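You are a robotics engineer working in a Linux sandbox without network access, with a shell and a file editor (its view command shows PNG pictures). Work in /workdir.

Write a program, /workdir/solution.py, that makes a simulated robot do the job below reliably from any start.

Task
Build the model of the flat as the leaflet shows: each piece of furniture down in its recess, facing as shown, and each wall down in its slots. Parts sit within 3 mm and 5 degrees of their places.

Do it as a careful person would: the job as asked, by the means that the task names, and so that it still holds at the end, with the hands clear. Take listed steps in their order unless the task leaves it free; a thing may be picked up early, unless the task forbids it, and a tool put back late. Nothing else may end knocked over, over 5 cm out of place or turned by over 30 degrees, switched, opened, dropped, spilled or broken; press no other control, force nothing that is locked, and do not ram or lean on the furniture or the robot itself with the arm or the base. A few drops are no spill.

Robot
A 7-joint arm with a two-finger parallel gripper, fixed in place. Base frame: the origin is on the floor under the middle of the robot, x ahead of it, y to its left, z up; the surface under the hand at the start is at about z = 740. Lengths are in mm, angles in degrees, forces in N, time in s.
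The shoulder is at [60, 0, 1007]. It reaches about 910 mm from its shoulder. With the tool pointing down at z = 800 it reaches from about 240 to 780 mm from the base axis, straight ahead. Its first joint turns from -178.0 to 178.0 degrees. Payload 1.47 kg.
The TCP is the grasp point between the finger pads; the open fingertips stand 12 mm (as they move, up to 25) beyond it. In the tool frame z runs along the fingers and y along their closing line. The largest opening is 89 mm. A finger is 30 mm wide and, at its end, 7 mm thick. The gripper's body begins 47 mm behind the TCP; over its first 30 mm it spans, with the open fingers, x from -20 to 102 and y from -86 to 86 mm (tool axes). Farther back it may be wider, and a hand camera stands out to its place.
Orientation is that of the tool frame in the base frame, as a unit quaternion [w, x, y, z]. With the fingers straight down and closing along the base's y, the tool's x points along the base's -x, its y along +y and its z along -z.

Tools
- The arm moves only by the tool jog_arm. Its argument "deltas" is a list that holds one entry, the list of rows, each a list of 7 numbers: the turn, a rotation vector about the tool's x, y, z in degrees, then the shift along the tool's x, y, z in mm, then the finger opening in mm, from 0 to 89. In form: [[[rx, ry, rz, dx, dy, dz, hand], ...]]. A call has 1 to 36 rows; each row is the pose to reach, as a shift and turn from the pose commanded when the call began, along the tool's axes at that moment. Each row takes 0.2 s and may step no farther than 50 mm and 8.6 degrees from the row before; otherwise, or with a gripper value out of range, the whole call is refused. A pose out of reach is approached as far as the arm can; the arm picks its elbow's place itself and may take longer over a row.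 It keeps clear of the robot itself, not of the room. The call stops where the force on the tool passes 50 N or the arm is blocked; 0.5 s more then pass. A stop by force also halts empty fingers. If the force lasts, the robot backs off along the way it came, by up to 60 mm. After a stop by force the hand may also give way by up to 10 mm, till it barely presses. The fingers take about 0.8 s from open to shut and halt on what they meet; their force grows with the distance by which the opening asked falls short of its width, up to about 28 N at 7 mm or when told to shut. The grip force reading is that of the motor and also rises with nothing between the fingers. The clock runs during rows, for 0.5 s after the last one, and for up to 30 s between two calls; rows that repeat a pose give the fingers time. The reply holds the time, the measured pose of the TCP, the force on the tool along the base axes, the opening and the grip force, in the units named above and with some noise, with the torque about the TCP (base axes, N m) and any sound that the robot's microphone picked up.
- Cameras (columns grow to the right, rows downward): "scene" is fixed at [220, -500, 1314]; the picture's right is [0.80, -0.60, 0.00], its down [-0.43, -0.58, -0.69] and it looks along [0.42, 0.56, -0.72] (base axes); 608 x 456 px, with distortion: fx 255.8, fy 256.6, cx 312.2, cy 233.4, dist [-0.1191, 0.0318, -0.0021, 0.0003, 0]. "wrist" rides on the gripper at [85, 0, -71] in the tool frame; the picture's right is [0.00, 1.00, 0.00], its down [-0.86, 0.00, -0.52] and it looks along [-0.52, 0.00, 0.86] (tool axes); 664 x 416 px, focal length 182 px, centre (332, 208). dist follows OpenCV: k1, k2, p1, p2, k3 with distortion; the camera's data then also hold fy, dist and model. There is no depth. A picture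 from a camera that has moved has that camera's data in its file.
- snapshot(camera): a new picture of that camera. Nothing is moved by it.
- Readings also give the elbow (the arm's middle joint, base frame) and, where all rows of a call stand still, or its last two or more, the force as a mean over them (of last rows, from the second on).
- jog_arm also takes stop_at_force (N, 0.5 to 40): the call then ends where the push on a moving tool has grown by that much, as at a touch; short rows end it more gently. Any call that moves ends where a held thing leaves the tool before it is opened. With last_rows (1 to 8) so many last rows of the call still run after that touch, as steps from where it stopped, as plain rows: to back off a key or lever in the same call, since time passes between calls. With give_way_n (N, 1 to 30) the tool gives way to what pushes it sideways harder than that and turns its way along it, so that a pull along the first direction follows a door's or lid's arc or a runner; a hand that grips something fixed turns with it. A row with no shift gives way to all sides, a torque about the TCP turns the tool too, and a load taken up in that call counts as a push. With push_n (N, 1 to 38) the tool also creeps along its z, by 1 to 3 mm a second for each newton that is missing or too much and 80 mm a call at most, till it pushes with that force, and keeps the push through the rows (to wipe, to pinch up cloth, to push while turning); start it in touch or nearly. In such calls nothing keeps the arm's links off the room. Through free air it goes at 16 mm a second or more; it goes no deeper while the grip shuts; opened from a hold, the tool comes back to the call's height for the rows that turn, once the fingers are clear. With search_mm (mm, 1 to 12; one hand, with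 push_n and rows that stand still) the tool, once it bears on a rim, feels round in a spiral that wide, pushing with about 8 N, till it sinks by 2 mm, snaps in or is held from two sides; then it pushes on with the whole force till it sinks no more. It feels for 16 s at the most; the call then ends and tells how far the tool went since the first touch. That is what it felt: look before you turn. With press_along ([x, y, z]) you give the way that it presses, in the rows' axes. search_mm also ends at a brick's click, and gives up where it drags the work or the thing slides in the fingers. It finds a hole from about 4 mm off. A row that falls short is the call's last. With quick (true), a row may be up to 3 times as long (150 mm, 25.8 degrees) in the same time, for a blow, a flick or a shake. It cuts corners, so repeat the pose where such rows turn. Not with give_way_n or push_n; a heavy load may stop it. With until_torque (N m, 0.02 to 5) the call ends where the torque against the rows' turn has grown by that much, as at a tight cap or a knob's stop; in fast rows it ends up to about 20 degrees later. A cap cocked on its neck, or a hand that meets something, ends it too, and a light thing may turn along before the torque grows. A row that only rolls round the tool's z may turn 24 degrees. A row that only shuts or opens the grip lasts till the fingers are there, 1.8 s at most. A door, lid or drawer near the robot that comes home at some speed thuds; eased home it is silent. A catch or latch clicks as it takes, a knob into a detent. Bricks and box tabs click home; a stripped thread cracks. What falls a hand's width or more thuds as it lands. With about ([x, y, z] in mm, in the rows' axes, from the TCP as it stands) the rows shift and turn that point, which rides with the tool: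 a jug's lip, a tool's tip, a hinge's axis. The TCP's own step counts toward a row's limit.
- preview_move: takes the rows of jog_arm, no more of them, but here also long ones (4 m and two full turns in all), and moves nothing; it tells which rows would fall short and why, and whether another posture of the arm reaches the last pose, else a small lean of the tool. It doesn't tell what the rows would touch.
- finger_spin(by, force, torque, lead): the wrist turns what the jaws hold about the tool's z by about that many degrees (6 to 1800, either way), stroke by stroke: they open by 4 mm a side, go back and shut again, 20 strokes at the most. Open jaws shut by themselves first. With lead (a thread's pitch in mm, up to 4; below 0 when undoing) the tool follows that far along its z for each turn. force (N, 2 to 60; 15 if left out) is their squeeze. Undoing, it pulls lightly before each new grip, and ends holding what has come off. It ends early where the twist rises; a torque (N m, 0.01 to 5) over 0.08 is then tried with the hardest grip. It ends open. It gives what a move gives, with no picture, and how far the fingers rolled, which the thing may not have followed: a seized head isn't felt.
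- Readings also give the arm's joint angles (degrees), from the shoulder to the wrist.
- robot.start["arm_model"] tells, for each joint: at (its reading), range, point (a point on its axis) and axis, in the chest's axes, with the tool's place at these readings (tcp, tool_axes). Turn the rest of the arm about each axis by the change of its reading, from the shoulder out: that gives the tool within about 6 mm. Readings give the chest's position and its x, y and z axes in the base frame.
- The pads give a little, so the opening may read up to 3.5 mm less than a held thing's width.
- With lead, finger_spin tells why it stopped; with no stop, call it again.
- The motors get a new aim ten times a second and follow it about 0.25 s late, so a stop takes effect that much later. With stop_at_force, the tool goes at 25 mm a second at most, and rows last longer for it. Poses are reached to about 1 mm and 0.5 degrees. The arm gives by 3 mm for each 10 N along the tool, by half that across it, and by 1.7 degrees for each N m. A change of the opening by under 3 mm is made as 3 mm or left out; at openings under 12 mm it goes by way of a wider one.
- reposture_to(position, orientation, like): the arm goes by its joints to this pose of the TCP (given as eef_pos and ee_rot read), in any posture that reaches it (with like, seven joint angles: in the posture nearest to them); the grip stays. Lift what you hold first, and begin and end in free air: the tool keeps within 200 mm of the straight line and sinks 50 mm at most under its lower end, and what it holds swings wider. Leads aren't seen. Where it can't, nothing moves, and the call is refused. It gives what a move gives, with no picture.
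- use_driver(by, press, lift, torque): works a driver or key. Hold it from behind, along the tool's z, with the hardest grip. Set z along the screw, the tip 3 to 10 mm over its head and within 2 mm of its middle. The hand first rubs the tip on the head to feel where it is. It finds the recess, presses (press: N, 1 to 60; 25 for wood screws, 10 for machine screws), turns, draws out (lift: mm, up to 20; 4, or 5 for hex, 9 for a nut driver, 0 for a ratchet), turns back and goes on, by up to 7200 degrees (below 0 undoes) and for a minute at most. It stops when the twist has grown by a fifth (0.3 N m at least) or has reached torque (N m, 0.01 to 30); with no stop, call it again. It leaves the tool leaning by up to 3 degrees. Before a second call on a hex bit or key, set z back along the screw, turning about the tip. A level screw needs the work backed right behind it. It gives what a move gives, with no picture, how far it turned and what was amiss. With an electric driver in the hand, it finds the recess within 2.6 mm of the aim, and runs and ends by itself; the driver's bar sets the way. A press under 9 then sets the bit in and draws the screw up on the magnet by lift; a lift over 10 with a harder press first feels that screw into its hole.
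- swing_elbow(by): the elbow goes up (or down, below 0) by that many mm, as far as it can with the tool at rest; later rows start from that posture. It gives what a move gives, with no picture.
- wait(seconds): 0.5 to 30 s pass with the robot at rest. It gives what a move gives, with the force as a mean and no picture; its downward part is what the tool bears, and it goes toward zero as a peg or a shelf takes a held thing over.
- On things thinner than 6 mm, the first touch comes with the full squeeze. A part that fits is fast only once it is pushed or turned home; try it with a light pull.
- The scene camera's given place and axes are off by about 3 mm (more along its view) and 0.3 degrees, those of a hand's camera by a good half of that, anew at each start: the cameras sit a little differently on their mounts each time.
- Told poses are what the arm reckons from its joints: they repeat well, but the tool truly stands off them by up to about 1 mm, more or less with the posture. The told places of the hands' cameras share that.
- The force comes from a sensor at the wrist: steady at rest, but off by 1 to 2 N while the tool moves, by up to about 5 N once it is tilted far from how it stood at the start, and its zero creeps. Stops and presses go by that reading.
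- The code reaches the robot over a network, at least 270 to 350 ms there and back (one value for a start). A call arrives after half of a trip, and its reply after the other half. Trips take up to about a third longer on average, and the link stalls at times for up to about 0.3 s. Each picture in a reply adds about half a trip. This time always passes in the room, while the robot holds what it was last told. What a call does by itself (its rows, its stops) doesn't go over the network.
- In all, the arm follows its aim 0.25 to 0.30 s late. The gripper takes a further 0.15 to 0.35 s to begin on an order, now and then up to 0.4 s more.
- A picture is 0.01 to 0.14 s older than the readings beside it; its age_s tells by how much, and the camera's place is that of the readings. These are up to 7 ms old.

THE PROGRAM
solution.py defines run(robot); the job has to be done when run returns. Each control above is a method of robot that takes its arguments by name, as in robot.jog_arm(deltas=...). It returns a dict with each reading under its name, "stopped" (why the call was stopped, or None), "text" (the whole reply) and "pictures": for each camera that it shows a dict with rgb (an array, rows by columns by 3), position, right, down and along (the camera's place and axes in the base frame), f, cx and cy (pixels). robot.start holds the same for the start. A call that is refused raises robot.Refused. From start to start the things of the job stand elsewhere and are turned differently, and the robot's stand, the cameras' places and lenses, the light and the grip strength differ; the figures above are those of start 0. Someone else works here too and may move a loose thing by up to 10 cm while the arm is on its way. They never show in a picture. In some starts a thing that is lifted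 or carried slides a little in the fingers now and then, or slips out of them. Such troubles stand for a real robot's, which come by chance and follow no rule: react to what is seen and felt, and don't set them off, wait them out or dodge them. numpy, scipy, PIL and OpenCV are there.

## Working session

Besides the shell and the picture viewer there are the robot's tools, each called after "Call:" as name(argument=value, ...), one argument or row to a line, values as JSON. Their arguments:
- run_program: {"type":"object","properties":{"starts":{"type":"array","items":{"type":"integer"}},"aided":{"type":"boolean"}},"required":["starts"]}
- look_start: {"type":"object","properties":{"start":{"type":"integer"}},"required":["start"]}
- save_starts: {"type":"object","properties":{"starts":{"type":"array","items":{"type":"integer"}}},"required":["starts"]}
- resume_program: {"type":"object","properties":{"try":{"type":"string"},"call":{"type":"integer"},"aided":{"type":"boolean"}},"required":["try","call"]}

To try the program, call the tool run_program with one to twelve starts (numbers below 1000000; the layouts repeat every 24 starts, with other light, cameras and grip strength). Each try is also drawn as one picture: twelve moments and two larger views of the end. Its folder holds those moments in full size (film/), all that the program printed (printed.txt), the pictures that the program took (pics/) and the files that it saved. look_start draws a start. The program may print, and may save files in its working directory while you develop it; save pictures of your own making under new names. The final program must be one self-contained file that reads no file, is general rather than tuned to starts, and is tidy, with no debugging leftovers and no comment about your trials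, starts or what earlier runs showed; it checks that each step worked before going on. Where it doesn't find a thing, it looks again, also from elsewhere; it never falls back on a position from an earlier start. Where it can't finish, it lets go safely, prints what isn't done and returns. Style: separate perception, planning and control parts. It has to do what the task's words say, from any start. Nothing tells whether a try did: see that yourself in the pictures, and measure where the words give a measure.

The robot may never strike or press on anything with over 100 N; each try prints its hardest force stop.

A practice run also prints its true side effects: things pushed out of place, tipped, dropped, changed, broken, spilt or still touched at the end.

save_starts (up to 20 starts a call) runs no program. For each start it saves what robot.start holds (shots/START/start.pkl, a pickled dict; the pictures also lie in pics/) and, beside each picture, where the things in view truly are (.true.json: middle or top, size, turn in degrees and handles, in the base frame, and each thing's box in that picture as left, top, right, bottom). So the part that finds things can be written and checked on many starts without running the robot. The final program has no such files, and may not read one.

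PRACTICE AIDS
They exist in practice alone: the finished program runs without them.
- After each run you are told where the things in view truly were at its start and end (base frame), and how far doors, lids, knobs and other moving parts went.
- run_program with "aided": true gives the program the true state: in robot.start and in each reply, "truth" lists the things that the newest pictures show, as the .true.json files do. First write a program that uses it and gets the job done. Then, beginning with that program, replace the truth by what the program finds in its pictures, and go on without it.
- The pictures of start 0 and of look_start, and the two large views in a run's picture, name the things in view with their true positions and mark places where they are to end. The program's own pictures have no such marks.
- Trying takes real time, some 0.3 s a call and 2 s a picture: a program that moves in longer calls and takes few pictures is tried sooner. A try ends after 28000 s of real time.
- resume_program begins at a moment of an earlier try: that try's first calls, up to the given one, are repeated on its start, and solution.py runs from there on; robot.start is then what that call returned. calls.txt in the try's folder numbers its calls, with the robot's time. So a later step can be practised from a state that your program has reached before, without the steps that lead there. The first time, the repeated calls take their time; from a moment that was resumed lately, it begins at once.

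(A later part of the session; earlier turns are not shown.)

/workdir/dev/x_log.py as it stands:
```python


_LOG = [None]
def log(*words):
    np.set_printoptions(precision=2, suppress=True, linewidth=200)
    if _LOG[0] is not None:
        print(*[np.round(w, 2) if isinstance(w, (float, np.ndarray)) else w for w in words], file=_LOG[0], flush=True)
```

```bash
cd /workdir && ls src dev runs | head -120 && wc -l src/*.py && cat build.sh
```

```text
dev:
V0.pkl
ba_plate.py
base.py
cam.py
colours.pkl
crops.py
drops.py
ev.sh
ev2.sh
lib.py
m1.png
m2.png
m3.png
m4.png
meas.py
mont.py
p.sh
plate0.py
plates.json
poses.pkl
res.npy
resume.sh
resume_all.py
stats.py
sub.py
t1.py
t10.py
t11.py
t12.py
t13.py
t14.py
t15.py
t16.py
t17.py
t18.py
t19.py
t2.py
t20.py
t21.py
t22.py
t23.py
t24.py
t25.py
t26.py
t27.py
t28.py
t29.py
t3.py
t30.py
t31.py
t32.py
t33.py
t34.py
t35.py
t36.py
t37.py
t4.py
t40.py
t41.py
t42.py
t43.py
t44.py
t5.py
t6.py
t7.py
t8.py
t9.py
util.py
views.py
x_cyc.py
x_drop.py
x_dropw.py
x_exp1.py
x_log.py
x_rec.py
x_survey.py
x_walls.py

runs:
002_start1
004_start0
005_start0
006_start0
007_start0
008_start0
009_start0
010_start0
010_start1
010_start9
011_start9
012_start9
013_start25
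013_start26
013_start31
013_start35
013_start41
013_start44
013_start45
013_start46
014_start0
015_start0
016_start0
017_start0
017_start1
017_start2
017_start3
018_start0
019_start0
019_start1
020_start1
020_start2
020_start3
020_start4
021_start1
021_start17
021_start7
021_start9
022_start17
022_start9
   177 src/a_geometry.py
   121 src/b_kit.py
   124 src/b_parts.py
    41 src/b_zhand.py
   223 src/c_vision.py
   220 src/d_finding.py
    97 src/d_scene.py
   237 src/d_spotting.py
   168 src/d_tumbled.py
   451 src/e_planning.py
   100 src/f_control.py
   595 src/g_job.py
  2554 total
#!/bin/bash
# ./build.sh [extras]   dev build;   ./build.sh final   strips the log lines
cd /workdir; cat $(ls src/*.py | LC_ALL=C sort) > /tmp/all.py
cat /tmp/all.py dev/x_log.py > dev/lib.py
if [ "$1" = final ]; then grep -v '^ *log(' /tmp/all.py > solution.py; else cat dev/lib.py "$@" > solution.py; fi
```

```bash
cd /workdir && cat src/d_tumbled.py && cat dev/t41.py
```

```text
# ======================================================================================
# Perception: parts that have fallen, by their outlines against the table and the plate
# ======================================================================================

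HALF_PLATE = np.divide(PLATE_SIZE[:2], 2)
FLAT_WAYS = (np.eye(4), turn(x=90), turn(x=-90), turn(y=90), turn(y=-90), turn(x=180))
FLIPS = (np.eye(4), turn(x=180), turn(y=180), turn(z=180))


def see_flooring(views, plate):
    """The tones of the empty plate's top at 2 mm a pixel: the lowest and the highest round each place."""
    x, y = np.meshgrid(*[np.arange(-half, half + 1, 2) for half in HALF_PLATE])
    points = carry(plate, np.dstack([x, y, 0 * x]))
    seen = np.array([view.sees(points.reshape(-1, 3), Boxes()).reshape(x.shape) for view in views])
    tones = np.array([read_pixels(view.tones, view.project(points)) for view in views])
    tones[~seen & seen.any(0)] = np.nan
    return np.array([spread_out(np.nanmedian(tones, axis=0), np.ones((5, 5))) for spread_out in (cv2.erode, cv2.dilate)])


def in_any_light(tones, colours):
    """How well the tones go with any of the colours, lit or shaded."""
    return np.max([likeness(tones, colour, shaded) for colour in set(colours) for shaded in (False, True)], axis=0)


def evidence_for(part, colours, view, scene):
    """For each colour and pixel: up to 1 where it shows a part of that colour rather than what
    should be there, and down to -1 where it shows the bare table or plate."""
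    tones = cv2.GaussianBlur(view.tones, (0, 0), 0.7)
    on_table, on_plate = view.meets(scene.table, TABLE_TOP), view.meets(scene.plate, 0)
    table = ((on_table > np.add(TABLE_AREA[::2], 5)) & (on_table < np.add(TABLE_AREA[1::2], -5))).all(2)
    plate = (np.abs(on_plate) < HALF_PLATE - 2).all(2)
    low, high = (read_pixels(bound, (on_plate + HALF_PLATE) / 2) for bound in scene.flooring)
    miss = np.maximum(low - tones, 0) / [0.1, 0.15, 0.6] + np.maximum(tones - high, 0) / [0.1, 0.15, 0.3]
    usual = np.where(plate, 1 / (1 + (miss ** 2).sum(2) ** 2 / 50),
                     np.maximum(likeness(tones, "table"), likeness(tones, "shadow")))
    things = [(other.shape.boxes_of(colour).at(pose), [colour], True) for other, pose in scene.poses().items()
              if other is not part for colour in set(other.shape.face_colours)]
    things += [(PLATE.hull.at(scene.plate), ["brown"], ~plate)]
    things += [] if scene.rack is None else [(RACK.blocks.at(scene.rack), ["walnut", "oak"], True)]
    bare = (table | plate) & ~view.covered(LEAFLET_BULK.grown(5).at(scene.leaflet))
    usual[~bare] = 1
    for boxes, its_colours, where in things:
        there = view.covered(boxes.grown(3)) & where
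        usual[there] = np.maximum(usual[there], in_any_light(tones[there], its_colours))
        bare &= ~there
    own = np.array([in_any_light(tones, [colour]) for colour in colours])
    evidence = np.where(bare, (1 - usual) * (0.4 + 0.6 * own) - usual * (1 - own),
                        0.7 * (1 - usual) * own - 0.7 * usual * (1 - own))
    return np.pad(np.float32(evidence * ~view.covered(view.hand)), [(0, 0), (1, 1), (1, 1)])


def relief(part, scene):
    """The height of all that is known besides the part, over the table at 2 mm a pixel."""
    boxes = scene.parts(part) + PLATE.hull.at(raised(scene.plate, -3))
    boxes += Boxes() if scene.rack is None else RACK.blocks.at(scene.rack)
    heights = np.full(np.diff(WHOLE_TABLE)[::-2] // 2, TABLE_TOP, np.float32)
    for corners in sorted(boxes.at(inverse(scene.table)).corners().reshape(-1, 8, 3), key=lambda box: box[:, 2].max()):
        outline = cv2.convexHull(np.int32((corners[:, :2] - WHOLE_TABLE[::2]) / 2 + 0.5))
        cv2.fillConvexPoly(heights, outline, float(np.sort(corners[:, 2])[4]))
    return cv2.erode(heights, np.ones((3, 3)))


class Evidence:
    """What some views tell for a part or against it, in any pose."""

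    def __init__(self, part, views, scene):
        self.shape, self.scene, self.views, self.relief = part.shape, scene, views, relief(part, scene)
        shape, self.random = part.shape, np.random.default_rng(0)
        some = self.random.permutation(len(shape.face_points))[:300]
        colours, self.colours = np.unique(shape.face_colours[some], return_inverse=True)
        self.maps = [evidence_for(part, colours, view, scene) for view in views]
        self.distances = [np.pad(view.distances(scene.screens(part).grown(1)), 1) + 5 for view in views]
        self.points = shape.face_points[some] - shape.hull.centres[0]
        self.ways = unit(self.random.normal(size=(400, 3)))
        self.shown = np.array([~shape.blocks.grown(-0.05).hide(shape.face_points[some], 1e5 * way)
                               * np.maximum(shape.face_normals[some] @ way, 0) for way in self.ways])

    def at(self, points, k, maps, colours):
        """The evidence of one view for these points: none for those that are hidden."""
        view = self.views[k]
        x, y = np.moveaxis(np.clip(view.project(points) + 1.5, 0, np.array(maps.shape[:0:-1]) - 1).astype(int), -1, 0)
        return maps[colours, y, x] * (np.linalg.norm(points - view.eye, axis=-1) < self.distances[k][y, x])

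    def places(self, area, count):
        """The points in an area round which the views agree best that the part is there."""
        cell = 5
        x, y = np.meshgrid(np.arange(*area[:2], cell), np.arange(*area[2:], cell))
        layers = [carry(self.scene.table, np.dstack([x, y, 0 * x + z])) for z in range(-25, 90, cell)]
        pictures, votes = [maps.max(0, keepdims=True) for maps in self.maps], np.zeros((len(layers), *x.shape))
        for layer, points in zip(votes, layers):
            each = np.array([self.at(points, k, picture, 0) for k, picture in enumerate(pictures)])
            layer += np.maximum(0, (each + 2 * np.minimum(each, 0)).sum(0) / (1 + np.abs(each).sum(0)))
        votes, size = ndimage.gaussian_filter(votes, 8 / cell, mode="constant"), int(self.shape.size.max() / cell)
        peaks = np.argwhere((votes == ndimage.maximum_filter(votes, (50, 2 * size, 2 * size))) & (votes > 0.08))
        peaks = sorted(peaks, key=lambda peak: -votes[tuple(peak)])[:count]
        log("   places", [(round(votes[z, y, x], 2), *np.round(layers[z][y, x]).tolist()) for z, y, x in peaks])
        return [layers[z][y, x] for z, y, x in peaks]

    def clearances(self, points):
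        """How far each of these points is over the things that are known to be there."""
        local = carry(inverse(self.scene.table), points)
        return local[..., 2] - read_pixels(self.relief, (local[..., :2] - WHOLE_TABLE[::2]) / 2)

    def score(self, axes, middles):
        """The mean evidence on the part's faces, for many poses at once."""
        points, total = self.points @ axes.transpose(0, 2, 1) + middles[:, None], 0
        for k, view in enumerate(self.views):
            shown = self.shown[(((view.eye - middles)[:, None] @ axes)[:, 0] @ self.ways.T).argmax(1)]
            total += (self.at(points, k, self.maps[k], self.colours) * shown).mean(1) * 4 / len(self.views)
        return total + 0.1 * np.clip(self.clearances(points), -15, 0).mean(1)

    def poses(self, point, way, count=2):
        """Poses near the point and about this way up that the evidence speaks for, no two alike:
        the best of many random ones, each improved by ever smaller random steps."""
        shape, random, many = self.shape, self.random, 2000
        yaws, tilts = random.uniform(0, 360, (many, 1)) * UP, random.normal(0, 22, (many, 3)) * (random.random((many, 1)) < 0.6)
        axes = (Rotation.from_rotvec(tilts, degrees=True) * Rotation.from_rotvec(yaws, degrees=True)).as_matrix() @ way[:3, :3]
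        middles = point + random.normal(0, 10, (many, 3)) - (axes @ random.choice(self.points, many)[..., None])[..., 0]
        middles[:, 2] -= self.clearances(self.points @ axes.transpose(0, 2, 1) + middles[:, None]).min(1)
        scores = self.score(axes, middles)
        for k, step in enumerate(np.geomspace(12, 1.5, 110)):
            keep = np.argsort(-scores)[:max(20, 150 - 3 * k)]
            axes, middles, scores = axes[keep], middles[keep], scores[keep]
            moves = step * random.normal(size=(len(keep), 6)) * (random.random((len(keep), 6)) < 0.4)
            trial = Rotation.from_rotvec(moves[:, :3], degrees=True).as_matrix() @ axes, middles + 0.5 * moves[:, 3:]
            new = self.score(*trial)
            better = (new > scores) & (trial[0][:, 2] @ way[2, :3] > 0.55)
            axes[better], middles[better], scores[better] = trial[0][better], trial[1][better], new[better]
        poses = []
        for k in np.argsort(-scores):
            pose = np.r_[np.c_[axes[k], middles[k]], [[0, 0, 0, 1]]] @ shift(*-shape.hull.centres[0])
            if len(poses) < count and all(displacement(shape, pose, other) > 7 for other in poses):
                poses.append(pose)
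        return poses

    def of(self, pose):
        return self.score(pose[None, :3, :3], carry(pose, self.shape.hull.centres))[0]


def squarely(shape, pose):
    """The nearest pose in which one of the shape's faces is level."""
    axis, middle = np.abs(pose[2, :3]).argmax(), carry(pose, shape.hull.centres[0])
    nearest_up = pose[:3, axis] * np.sign(pose[2, axis])
    correction = turn(*np.degrees(np.arccos(min(1, nearest_up[2]))) * unit(np.cross(nearest_up, UP)))
    return shift(*middle) @ correction @ shift(*-middle) @ pose


def spot_fallen(part, point, last_pose, views, scene):
    """A sighting of a part that lies anyhow near the point, or None."""
    shape, evidence, screens = part.shape, Evidence(part, views, scene), scene.screens(part)
    middle = shift(*shape.hull.centres[0])

    def best_of(poses):
        found = [examine(shape, pose, views, screens, TOPPLED, (7, 5, 3, 2, 1.5)) for pose in poses]
        return max(found, key=lambda sighting: sighting.score + evidence.of(sighting.pose))

    poses = [last_pose] + [pose for way in FLAT_WAYS for pose in evidence.poses(point, way)]
    best = best_of(poses + [squarely(shape, pose) for pose in poses])
    for changes in (FLIPS, [np.eye(4), *map(twist, 4 * np.r_[np.eye(6), -np.eye(6)])]):
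        best = best_of([best.pose @ middle @ change @ inverse(middle) for change in changes])
        log("   fallen", best.edges, best.colours, evidence.of(best.pose), round(lean(best.pose)))
    pose = squarely(shape, best.pose)
    underside = carry(inverse(scene.table) @ pose, shape.hull.corners())[:, 2].min()
    flat = examine(shape, raised(pose, TABLE_TOP - underside), views, screens)
    best = flat if flat.edges > best.edges - 0.08 and displacement(shape, flat.pose, best.pose) < 8 else best
    return best if best.edges > 0.55 and best.colours > 0.35 and evidence.of(best.pose) > 0.1 else None
from t40 import *
CASES+= [('026_start6',202,'tv unit',[58,59],[60,61,62]),('026_start6',1401,'larder',[405,406],[407,408,409])]
if __name__=='__main__':
    cv2.imwrite('/tmp/a.png',cv2.resize(np.hstack([test(*CASES[int(k)]) for k in sys.argv[1:]]),None,fx=1.5,fy=1.5))
```

```bash
cd /workdir && cat dev/t40.py && cat src/g_job.py
```

```text
from util import *
import lib
lib.log=lambda *w: print(*[str(x).replace('np.float64','') for x in w])
RR={}
def setup(run,call):
    if run not in RR: RR[run]=Rec(run)
    R=RR[run]; sc,d=state(run,call)
    if sc.flooring is None:
        V=[R.view(i) for i in range(5)]
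        for v in V: v.pose=v.told@d['mount']
        sc.flooring=see_flooring(V,sc.table)
    return R,sc
def test(run,call,name,idx,near=()):
    R,sc=setup(run,call); p=BY[name]; V=[R.view(i) for i in idx]
    x,y,_=carry(inverse(sc.table),sc.lost[p][:3,3]); t0=time.time(); print(name)
    O=Evidence(p,V,sc); pts=O.places((x-220,x+220,y-220,y+220),2)
    V+=[R.view(i) for i in near]; pts=pts[1:] if name=='washstand' and run==S else pts
    b=spot_fallen(p,pts[0],sc.lost[p],V,sc); c=carry(b.pose,p.shape.hull.centres[0])
    print('  =>',round(time.time()-t0),'s',round(b.edges,2),round(b.colours,2),'up',b.pose[2,:3],c)
    v=V[-1]; e=evidence_for(p,set(p.shape.face_colours),v,sc).max(0)[1:-1,1:-1]; v2=copy.copy(v); v2.rgb=np.uint8(np.dstack([np.clip(e,0,1),0*e,np.clip(-e,0,1)])*255)
    return np.vstack([crop(V[1],[(p.shape,b.pose)],c,50,2,sc.screens()),crop(v,[(p.shape,b.pose)],c,50,2,sc.screens()),crop(v2,[],c,50,2)])
S='025_start4'
CASES=[(S,206,'tv unit',[58,59],[60,61,62]),(S,354,'coffee table',[106,107],[108,109,110]),(S,610,'sofa',[191,192]),(S,814,'desk',[258,259],[260,261,262]),(S,1060,'wardrobe',[331,332],[333,334,335]),(S,1162,'larder',[353,354]),('024_start5',296,'bed',[84,85]),(S,121,'kitchen island',[34,35],[36,37,38]),(S,948,'bathtub',[297,298]),(S,889,'washstand',[280,281])]
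if __name__=='__main__':
    cv2.imwrite('/tmp/a.png',np.hstack([test(*CASES[int(k)]) for k in sys.argv[1:]]))


# ======================================================================================
# The job: getting about and looking
# ======================================================================================

SURFACE_HEIGHT = 740.0
SURVEY_SPOTS = [(-330, 0), (90, 200), (290, 130), (480, 130), (480, -100), (290, -100), (100, -150)]
FURTHER_SPOTS = [(400, 330), (-500, -100), (-500, 150), (-330, 300), (-100, -170), (-80, 190), (560, 20), (380, 20)]


class Scout:
    """Moves the hand about the table and keeps the scene up to date."""

    def __init__(self, arm):
        self.arm, self.scene, self.tone, self.hold = arm, None, None, None
        self.faced, self.fallen, self.searches = set(), set(), Counter()

    def load(self):
        """What the hand carries, in the tool's frame."""
        return Boxes() if self.hold is None else self.hold.part.shape.blocks.at(self.hold.pose)

    def travel(self, goal, more=Boxes()):
        """Tells whether there was a way to the goal."""
        arm = self.arm
        legs = route(arm.aim, arm.joints, goal, hand_boxes(arm.opening) + self.load(), self.scene.obstacles() + more)
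        for straight, pose in legs or []:
            if not (arm.go(pose) if straight else arm.reposture(pose)):
                raise Trouble(f"the arm stopped on its way: {arm.stopped}")
        return legs is not None

    def look(self):
        view = self.arm.look()
        self.tone = balance(view, self.tone)
        return view

    def look_at(self, points, distance, wish, *without):
        """A view of the points, or None where there is no place to look from."""
        unsure = self.scene.unsure()
        for tool in itertools.islice(lookouts(points, distance, self.scene, wish, self.arm.joints, *without), 8):
            if self.travel(tool, unsure):
                return self.look()
        return None

    def look_down_on(self, spots, distance=290):
        """Views of these places on the table, or of what stands there."""
        views = [self.look_at(carry(self.scene.table, [[x, y, 0]]), distance, from_above)
                 or self.look_at(carry(self.scene.table, [[x, y, 95]]), distance - 70, from_above) for x, y in spots]
        return [view for view in views if view is not None]

    def look_round(self, point, part):
        """Near views of a part about this point, from three sides."""
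        wishes = [from_side((self.scene.table @ turn(z=yaw))[:3, 0], 35) for yaw in (30, 150, 270)]
        views = [self.look_at(point[None], 260 if part.is_wall else 170, wish, part) for wish in wishes]
        return [view for view in views if view is not None]

    def find_the_plate(self):
        height = SURFACE_HEIGHT - TABLE_TOP
        for camera, swing in [("scene", 0), ("wrist", 0), ("scene", 50), ("wrist", -50), ("wrist", -50)]:
            if swing:
                self.arm.reposture(turn(z=swing) @ self.arm.aim)
            view = self.arm.look(camera)
            match, plate = find_plate(view, height)
            if match > 0.65:
                self.tone = table_tone(view, plate)
                balance(view, self.tone)
                self.scene = Scene(plate, plate, find_leaflet([view], plate))
                return
        raise Trouble("the plate isn't to be seen")

    def feel_the_plate(self):
        """The height of the plate's top, from a touch with the shut fingers."""
        spot = carry(self.scene.plate, [-30, 0, tip_reach(0)])
        tool = tool_pose(spot, np.degrees(np.arctan2(spot[1], spot[0])))
        self.arm.set_opening(0)
        height = None
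        if self.travel(raised(tool, 70)):
            if self.arm.lower(raised(tool, 12)) and not self.arm.lower(raised(tool, -12), 1.5, 3):
                height = self.arm.pose[2, 3] - tip_reach(0)
            self.arm.go(raised(tool, 70))
        self.arm.set_opening(WIDEST)
        return height

    def calibrate(self):
        """Looks at the plate from all round, for its pose and for the camera's on the hand."""
        scene, views = self.scene, []
        for yaw, slant, distance in [(180, 25, 270), (250, 30, 230), (290, 10, 280), (0, 25, 260), (90, 10, 230)]:
            wish = from_side((scene.plate @ turn(z=yaw))[:3, 0], slant)
            views.append(self.look_at(scene.plate[None, :3, 3], distance, wish))
        views = [view for view in views if view is not None]
        self.tone = np.median([table_tone(view, scene.plate) for view in views], axis=0)
        for view in views:
            self.tone = balance(view, self.tone)
        scene.plate = fit_pose(PLATE, scene.plate, views, [0.01, 0.01, 3, 8, 8, 0.01], windows=(8, 6, 4, 2)).pose
        scene.leaflet = find_leaflet(views, scene.plate)
        fits = [(view, fit_pose(PLATE, scene.plate, [view], [1, 1, 1, 5, 5, 5])) for view in views]
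        fits = [(view, fit) for view, fit in fits if fit.count > 200 and fit.share > 0.7]
        if len(fits) < 2:
            raise Trouble("the plate doesn't look as the leaflet shows")
        height = self.feel_the_plate()
        self.arm.mount, scene.plate = calibrate_mount(
            [view for view, _ in fits], [inverse(view.pose) @ fit.pose for view, fit in fits], height)
        log("mount", untwist(self.arm.mount), len(fits), "felt", height, "plate", untwist(scene.plate)[2:], "leaflet", untwist(inverse(scene.plate) @ scene.leaflet)[2:5])
        scene.table = scene.plate
        for view in views:
            view.pose = view.told @ self.arm.mount
        scene.flooring = see_flooring(views, scene.plate)
        return views

    def survey(self):
        self.find_the_plate()
        scene, views = self.scene, self.calibrate()
        for spots in (SURVEY_SPOTS, FURTHER_SPOTS):
            if len(scene.loose) < len(PARTS):
                views += self.look_down_on(spots)
                if scene.rack is None:
                    self.note_the_rack(views)
                spot(FURNITURE, views, scene, WHOLE_TABLE)
        scene.surveyed = True
        log("missing", [p.name for p in PARTS if p not in scene.loose])

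    def note_the_rack(self, views):
        """Finds the rack, and which wall stands where in it."""
        scene = self.scene
        sighting = find_rack(views, scene, WHOLE_TABLE, RACK_ROWS)
        if sighting is None or sighting.score < 0.55:
            return
        scene.rack = sighting.pose
        sides = [self.look_at(carry(scene.rack, [[0, 30 * side, 100]]), 220, from_side(side * scene.rack[:3, 1], 25))
                 for side in (1, -1)]
        scene.racked = sort_walls(WALLS, scene.rack, RACK_ROWS, views + [view for view in sides if view])
        for part, place in scene.racked.items():
            scene.note(part, scene.rack @ place)
        log("walls", [(p.name[:5], *np.round(untwist(scene.racked[p])[[2, 4]]).tolist()) for p in WALLS])

    def find_the_rack_again(self, views, area):
        scene = self.scene
        rows = [(part.shape.size[0], scene.racked[part][1, 3]) for part in scene.in_rack()]
        sighting = find_rack(views, scene, area, rows) if rows else None
        if sighting is None or sighting.score < 0.6:
            return
        there, here = (examine_rack(pose, rows, views, scene).score for pose in (sighting.pose, scene.rack))
        if there > here + 0.1:
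            rack = sighting.pose
            if rack[:3, 0] @ scene.rack[:3, 0] < 0:
                rack = rack @ shift(y=2 * np.mean(rows, axis=0)[1]) @ turn(z=180)
            for part in scene.in_rack():
                (scene.note if part in scene.loose else scene.lose)(part, rack @ scene.racked[part])
            scene.rack = rack

    def find_in_rack(self, part, views):
        """Tells whether a wall stands in its row of the rack."""
        scene = self.scene
        if part not in scene.racked:
            return False
        sighting = examine_row(part.shape, scene.rack @ scene.racked[part], views, scene.screens(part))
        log("  in rack", untwist(inverse(scene.rack @ scene.racked[part]) @ sighting.pose), sighting.edges, sighting.colours)
        if sighting.edges > 0.55 and sighting.colours > 0.7:
            scene.note(part, sighting.pose)
        return part in scene.loose

    def find_fallen(self, part, views, area):
        """Looks for a part that may lie anyhow, and makes sure of it from nearby."""
        scene, last_pose = self.scene, self.scene.lost.get(part, self.scene.plate)
        for point in Evidence(part, views, scene).places(area, 2):
            if not part.is_wall:
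                scene.lose(part, shift(*point) @ shift(*-part.shape.hull.centres[0]))
            near = sorted(views, key=lambda view: np.linalg.norm(view.eye - point))[:2]
            near += self.look_round(point + (40 if part.is_wall else 10) * UP, part)
            sighting = spot_fallen(part, point, last_pose, near, scene)
            if sighting is not None:
                scene.note(part, sighting.pose)
                for other, pose in scene.poses().items():
                    if other in scene.seated and other.shape.hull.at(pose).gap(part.shape.hull.at(sighting.pose)) < 20:
                        self.confirm(other, near)
                return

    def seek(self, part):
        """Looks for a part: round where it was last seen, then all over the table."""
        scene, views = self.scene, []
        x, y, _ = carry(inverse(scene.table), scene.lost.get(part, scene.plate)[:3, 3])
        self.faced.discard(part)
        self.searches[part] += 1
        for spots, area in [([(x - 50, y + 30), (x + 50, y - 50)], (x - 220, x + 220, y - 220, y + 220)),
                            ([(0, 0)] + SURVEY_SPOTS, WHOLE_TABLE), (FURTHER_SPOTS, WHOLE_TABLE)]:
            views += self.look_down_on(spots, 250)
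            if not views:
                continue
            if part.is_wall and scene.rack is None:
                self.note_the_rack(views)
            elif part.is_wall and not self.find_in_rack(part, views):
                self.find_the_rack_again(views, area)
                self.find_in_rack(part, views)
            elif not part.is_wall and part not in self.fallen:
                spot([part], views, scene, area)
            if part not in scene.loose and (part in self.fallen or area is WHOLE_TABLE):
                self.fallen.add(part)
                self.find_fallen(part, views, area)
            if part in scene.loose:
                log("  found again", part.name, untwist(scene.loose[part]))
                del self.searches[part]
                return
        raise Trouble(f"the {part.name} isn't to be found")

    def sight(self, part, views):
        """Fits a loose part to fresh views, of which the last has to show it."""
        scene = self.scene
        pose, screens = scene.loose[part], scene.screens(part)
        if part.is_wall:
            sighting = examine(part.shape, pose, views, screens, STANDING, (10, 6, 4, 2, 1.5))
        elif scene.on_table(part, pose):
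            sighting = examine(part.shape, pose, views[-1:], screens)
        else:
            sighting = examine(part.shape, pose, views, screens, NEARLY)
        log("  sight", untwist(inverse(scene.loose[part]) @ sighting.pose), sighting.edges, sighting.colours)
        if sighting.merit < 0.3 and sighting.edges < 0.7:
            scene.lose(part, pose)
            raise Trouble(f"the {part.name} isn't where it was")
        if len(views) > 1 and not (part.is_wall or part.handles or len(part.turns) > 1):
            same, other = (examine(part.shape, spun(part.shape, sighting.pose, yaw), views, screens) for yaw in (0, 180))
            log("  ways", same.score, other.score)
            sighting = other if other.score > same.score + 0.03 else sighting
        moved = displacement(part.shape, scene.loose[part], sighting.pose)
        scene.note(part, sighting.pose)
        if moved > 10:
            raise Trouble(f"the {part.name} isn't quite where it was")

    def check_surroundings(self, view):
        scene = self.scene
        gone = [part for part in FURNITURE if part in scene.loose and has_gone(part, scene, view)]
        for part in gone:
            scene.lose(part, scene.loose[part])
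        if gone:
            raise Trouble(f"the {gone[0].name} has been moved")

    def confirm(self, part, views):
        """Whether the views show a part still seated. If not, the scene is put right."""
        scene = self.scene
        seat = scene.plate @ scene.seated[part]
        sighting, down = examine_seat(part, seat, views, scene)
        if not down and sighting.pixels > 200:
            views = views + self.look_round(carry(seat, part.shape.size[2] * UP), part)
            sighting, down = examine_seat(part, seat, views, scene)
        if down or sighting.pixels <= 200:
            return True
        if sighting.merit > 0.45:
            scene.note(part, sighting.pose)
        else:
            scene.lose(part, sighting.pose)
            self.fallen.add(part)
        return False

    def check_facing(self, part):
        """Tells the front of a plain cabinet, and which end is up, by its handles."""
        scene, (end, front, top), height = self.scene, part.shape.high, part.handles[0][1]
        plain = []
        for side in (-1, 1):
            pose = scene.loose[part]
            face = carry(pose, [[x, side * (front + 1), z] for x in (-end, end) for z in (height - 28, height + 8)])
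< truncated lines 285-299 >
...in) == 1 and part not in self.fallen:
            scene.note(part, spun(part.shape, scene.loose[part], 180 * (plain[0] < 0)))
            self.faced.add(part)


# ======================================================================================
# The job: handling the parts
# ======================================================================================

ATTEMPTS, SEARCHES = 16, 3
HOVER = 8.0
NUDGES = [(0, 0), (0, 0), (1.5, 0), (-1.5, 0), (0, 1.2), (0, -1.2), (3, 0), (-3, 0)]


class Builder(Scout):
    """Takes the parts one by one and seats them."""

    def __init__(self, arm):
        super().__init__(arm)
        self.move, self.origin, self.setbacks, self.give_ups = None, None, 0, Counter()

    def come_over(self, move):
        """Brings the open fingers over the part, looking at it on the way. Gives the views."""
        arm, scene, part = self.arm, self.scene, move.part
        high = first_look(move, scene.loose[part], scene.plate[2, 3] + 125)
        if high is None or not self.travel(high, scene.unsure()):
            self.blame(move, f"there is no way to the {part.name}")
        views = [self.look()]
        self.check_surroundings(views[0])
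        self.sight(part, views)
        arm.ask = move.opening
        hover = move.hover(scene.loose[part], move.opening)
        if not (self.travel(hover) if part.is_wall else arm.lower(hover)):
            self.blame(move, f"the hand met something over the {part.name}")
        arm.set_opening(move.opening)
        views.append(self.look())
        self.check_surroundings(views[1])
        self.sight(part, views)
        return views

    def reach_for(self, move):
        """Brings the open fingers round the part. Gives the views from the way there."""
        arm, scene, part, views = self.arm, self.scene, move.part, []
        if move.rescues_wall:
            arm.set_opening(move.opening)
            if not self.travel(move.hover(scene.loose[part], move.opening)):
                self.blame(move, f"there is no way to the {part.name}")
        else:
            views = self.come_over(move)
        if not arm.lower(scene.loose[part] @ move.approach):
            self.blame(move, f"the hand met something at the {part.name}")
        return views

    def blame(self, move, message):
        """Gives up a way of taking hold. The part is looked for anew, and another way preferred."""
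        scene, part = self.scene, move.part
        scene.lose(part, {**scene.lost, **scene.loose}[part])
        scene.mishaps.append(scene.lost[part] @ move.approach)
        raise Trouble(message)

    def pick(self, move):
        arm, scene, part = self.arm, self.scene, move.part
        views = self.reach_for(move)
        arm.set_opening(move.width - 9)
        log("  grip", arm.opening, "of", move.width, arm.force, "tilt", 180 - lean(arm.pose), move.grip[:3, 3])
        self.origin, screens = scene.loose[part], scene.screens(part)
        if part in scene.in_rack() and lean(self.origin) < 1:
            scene.racked[part] = inverse(scene.rack) @ self.origin
        scene.lose(part, self.origin)
        if not -4 < arm.opening - move.width < 2.5 + 0.5 * move.skew:
            self.blame(move, f"the fingers missed the {part.name}")
        if move.rescues_wall:
            view, in_hand = self.look(), inverse(move.grip)
        elif move.skew > 1:
            stood = inverse(arm.pose) @ self.origin
            arm.follow(line(arm.aim, raised(arm.aim, 15), 5) + [raised(arm.aim, 15)] * 3)
            view = self.look()
            in_hand = turned_pose(part, [stood, squared(stood, part)], view, screens)
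        else:
            view = self.look()
            in_hand = squared(inverse(view.tool) @ gripped_pose(part, self.origin, views + [view], screens), part)
        scene.forget(part)
        self.hold, self.move, self.setbacks = Hold(part, in_hand, arm.opening, view, screens), move, 0
        if not arm.go(raised(arm.aim, 45), step=12):
            raise Trouble(f"lifting the {part.name} failed: {arm.stopped}")
        if not move.rescues_wall:
            self.check_hold()

    def withdraw(self):
        """Opens a little, rises or backs clear of everything and opens wide."""
        arm, things = self.arm, self.scene.obstacles()
        if arm.ask < arm.opening - 3:
            arm.set_opening(arm.opening + 7)
        self.hold = None
        ways = [shift(*distance * way) @ arm.aim for way in (UP, -arm.aim[:3, 2]) for distance in range(0, 151, 10)]
        clear = next((pose for pose in ways if min(
            hand_boxes(opening).at(pose).gap(things, 25) for opening in (arm.opening, WIDEST)) > 20), raised(arm.aim, 150))
        if clear is not ways[0]:
            arm.go(clear, step=15)
        arm.set_opening(WIDEST)

    def check_hold(self):
        """A view, in which the held part has been seen in the fingers."""
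        view = self.look()
        if not self.hold.update(view, self.scene.screens()):
            self.setbacks += 1
            raise Trouble(f"the {self.hold.part.name} doesn't sit well in the fingers")
        return view

    def take_aim(self):
        """The plate's pose as the hand's camera sees it from here."""
        view, scene = self.check_hold(), self.scene
        plate = locate_plate([view], scene, self.load().at(view.tool))
        if plate is None:
            raise Trouble("the plate isn't where it was")
        scene.plate = level(plate, scene.plate[2, 3])
        return plate

    def insert(self, seat, depth):
        """Lowers the held part into this pose, giving way to the rim. Tells whether it got in."""
        arm, tool = self.arm, seat @ inverse(self.hold.pose)

        def height():
            return (arm.pose - tool)[2, 3]

        arm.follow(line(arm.aim, raised(tool, depth + HOVER), 3) + [raised(tool, depth + HOVER)] * 2)
        hanging, give = arm.force, np.zeros(3)
        for _ in range(5):
            arm.lower(shift(*give) @ raised(tool, -4), 1.3, 5)
            touch = height()
            log("  insert", round(touch, 1), untwist(inverse(seat) @ arm.pose @ self.hold.pose), arm.force - hanging)
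            if touch < 1.2:
                return True
            arm.follow([shift(*give) @ raised(tool, touch - 2)] * 4)
            push = (arm.force - hanging) * [1, 1, 0]
            log("  press", round(height(), 1), arm.force - hanging)
            if touch - height() < 0.7 and (np.linalg.norm(push) < 1 or height() < depth - 3.5):
                break
            give = np.clip(give + np.clip(push / 4, -0.7, 0.7), -1.5, 1.5)
            arm.follow([shift(*give) @ raised(tool, height() + 0.3)] * 2)
        if height() < depth - 3.5:
            return True
        arm.go(raised(arm.aim, HOVER + max(0, depth - height())), step=3)
        return False

    def feel_way_in(self, find_seat, depth):
        """Tries the seat, and then places a little to each side of it."""
        for along, across in NUDGES:
            seat, sideways = find_seat(), unit(self.arm.aim[:3, 1] * [1, 1, 0])
            if self.insert(shift(*(along * np.cross(sideways, UP) + across * sideways)) @ seat, depth):
                return
        raise Trouble(f"the {self.hold.part.name} doesn't go in")

    def seat(self):
        arm, scene, part, seat = self.arm, self.scene, self.move.part, self.move.seat
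        side, height = way_in(part, seat, scene)

        def above(plate, up):
            return plate @ shift(*side, part.depth + up) @ seat @ inverse(self.hold.pose)

        if not self.travel(above(scene.plate, height)):
            raise Trouble(f"there is no way to the {part.name}'s place")
        plate = self.take_aim()
        if not (arm.go(above(plate, height)) and arm.lower(above(plate, HOVER))):
            raise Trouble(f"the {part.name} met something on its way down")
        self.feel_way_in(lambda: self.take_aim() @ seat, part.depth)
        scene.seated[part] = seat
        self.withdraw()
        self.check_seat(part)

    def check_seat(self, part):
        scene, seat = self.scene, self.scene.plate @ self.scene.seated[part]
        if part.is_wall:
            outward = seat[:3, 1] * np.sign((seat - scene.plate)[:3, 3] @ seat[:3, 1])
            view = self.look_at(carry(seat, [[0, 0, 85]]), 220, either_side(outward, 35), part)
        else:
            view = self.look()
        if view is not None and not self.confirm(part, [view]):
            raise Trouble(f"the {part.name} isn't down in its place")

    def put_down(self, goal):
        arm, scene, part = self.arm, self.scene, self.hold.part
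        if not self.travel(raised(goal @ inverse(self.hold.pose), 45)):
            raise Trouble(f"there is no way to put the {part.name} down")
        view = self.look()
        self.hold.update(view, scene.screens())
        if self.setbacks < 2:
            self.check_surroundings(view)
        tool = goal @ inverse(self.hold.pose)
        arm.go(raised(tool, 45))
        if arm.lower(raised(tool, 6)):
            arm.lower(raised(tool, -6), 1.5)
        log("  put down", untwist(inverse(goal) @ arm.pose @ self.hold.pose))
        scene.note(part, goal)
        self.withdraw()

    def put_in_rack(self, place):
        """Lowers the held wall into a row, however it hangs, and lets it settle between the pads."""
        arm, scene, part = self.arm, self.scene, self.hold.part
        tool, height = place @ inverse(self.hold.pose), 70
        if not self.travel(raised(tool, height)):
            raise Trouble("there is no way to the rack")
        for across in (0, 1.2, -1.2, 2.4, -2.4, 3.6, -3.6, 0):
            arm.go(raised(tool @ shift(y=across), height + 3), step=3)
            arm.lower(raised(tool @ shift(y=across), -3), 3)
            height = (arm.pose - tool)[2, 3]
            log("  rack", across, round(height, 1), arm.force)
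            if height < RACK_DEPTH - 4:
                break
        arm.set_opening(self.move.width + 6)
        scene.lose(part, place)
        scene.racked.pop(part, None)
        if lean(place) < 1:
            scene.racked[part] = inverse(scene.rack) @ place
        self.withdraw()

    def put_back(self):
        scene, move = self.scene, self.move
        if move.rescues_wall:
            self.put_in_rack(move.goal)
            self.inspect(list(scene.seated))
        elif move.part.is_wall:
            self.put_in_rack(scene.rack @ scene.racked[move.part])
        else:
            self.put_down(self.origin)

    def step(self, part):
        """Does the next thing that brings this part nearer to its seat."""
        scene = self.scene
        if self.hold is None:
            for other in [other for other in scene.lost if other is not part and not self.searches[other]]:
                self.attempt(self.seek, other)
            if part not in scene.loose:
                self.seek(part)
            if part.handles and part not in self.faced and lean(scene.loose[part]) < 3:
                self.check_facing(part)
            upright = part in scene.in_rack() if part.is_wall else lean(scene.loose[part]) < 3
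            ready = upright and (part in self.faced or not part.handles)
            move = plan_next(part, scene, ready)
            if move is None:
                self.give_ups[part] += 1
                scene.lose(part, scene.loose[part])
                raise Trouble(f"the {part.name} can't be reached")
            log("  move", move.part.name, "seat" if move.seat is not None else "aside", round(move.cost, 1))
            self.pick(move)
        if self.setbacks >= 2 or self.move.rescues_wall:
            self.put_back()
        elif self.move.seat is None:
            self.put_down(self.move.goal)
        else:
            self.seat()

    def recover(self):
        """After a step that failed: gets the hand clear, and finds out whether it still holds."""
        arm, scene = self.arm, self.scene
        if self.hold is not None:
            arm.rest(4)
            if arm.opening > min(self.hold.opening, self.move.width) - 3:
                self.setbacks += 1
                underside = self.load().at(arm.aim).corners()[:, 2].min()
                arm.go(raised(arm.aim, max(0, scene.plate[2, 3] + 30 - underside)), step=12)
                return
            scene.lose(self.hold.part, arm.pose @ self.hold.pose)
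            self.fallen.add(self.hold.part)
        self.withdraw()

    def let_go(self):
        """Sets down what the hand still holds, where it was taken from or else where it is."""
        if self.hold is not None:
            self.setbacks = 2
            self.attempt(self.put_back)
        if self.hold is not None:
            self.attempt(self.arm.lower, raised(self.arm.aim, -250))
            self.scene.lose(self.hold.part, self.arm.pose @ self.hold.pose)
            self.attempt(self.withdraw)

    def attempt(self, action, *arguments):
        """Tells whether the action went through."""
        try:
            action(*arguments)
            return True
        except (Trouble, self.arm.robot.Refused, ValueError) as trouble:
            log("TROUBLE", trouble if isinstance(trouble, Trouble) else __import__("traceback").format_exc())
            return False

    def install(self, parts):
        """Works on the first part that isn't seated, till each is seated or has been given up."""
        attempts = Counter()
        while waiting := [part for part in parts if part not in self.scene.seated and attempts[part] < ATTEMPTS
                          and self.searches[part] + self.give_ups[part] < SEARCHES]:
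            attempts[waiting[0]] += 1
            log(waiting[0].name)
            if not self.attempt(self.step, waiting[0]) and not self.attempt(self.recover):
                self.attempt(self.recover)
        self.let_go()

    def inspect(self, parts):
        """Looks at the model from all round, for parts that aren't down in their places."""
        scene, centre = self.scene, carry(self.scene.plate, [[0, 0, 90]])
        wishes = [from_side((scene.plate @ turn(z=yaw))[:3, 0], 30) for yaw in (215, 325)] + [from_above]
        views = [view for view in (self.look_at(centre, 240, wish) for wish in wishes) if view is not None]
        for part in parts:
            if views and part in scene.seated:
                log(part.name)
                self.confirm(part, views)

    def build(self):
        self.survey()
        for parts, new in [(FURNITURE, FURNITURE), (PARTS, WALLS)]:
            for _ in range(2):
                self.install(parts)
                self.attempt(self.inspect, new)
                if all(part in self.scene.seated for part in parts):
                    break


def run(robot):
    builder = Builder(Arm(robot))
    builder.attempt(builder.build)
    builder.let_go()
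    left = [part.name for part in PARTS if builder.scene is None or part not in builder.scene.seated]
    print("Not in place: " + ", ".join(left) if left else "The flat is built.")
```

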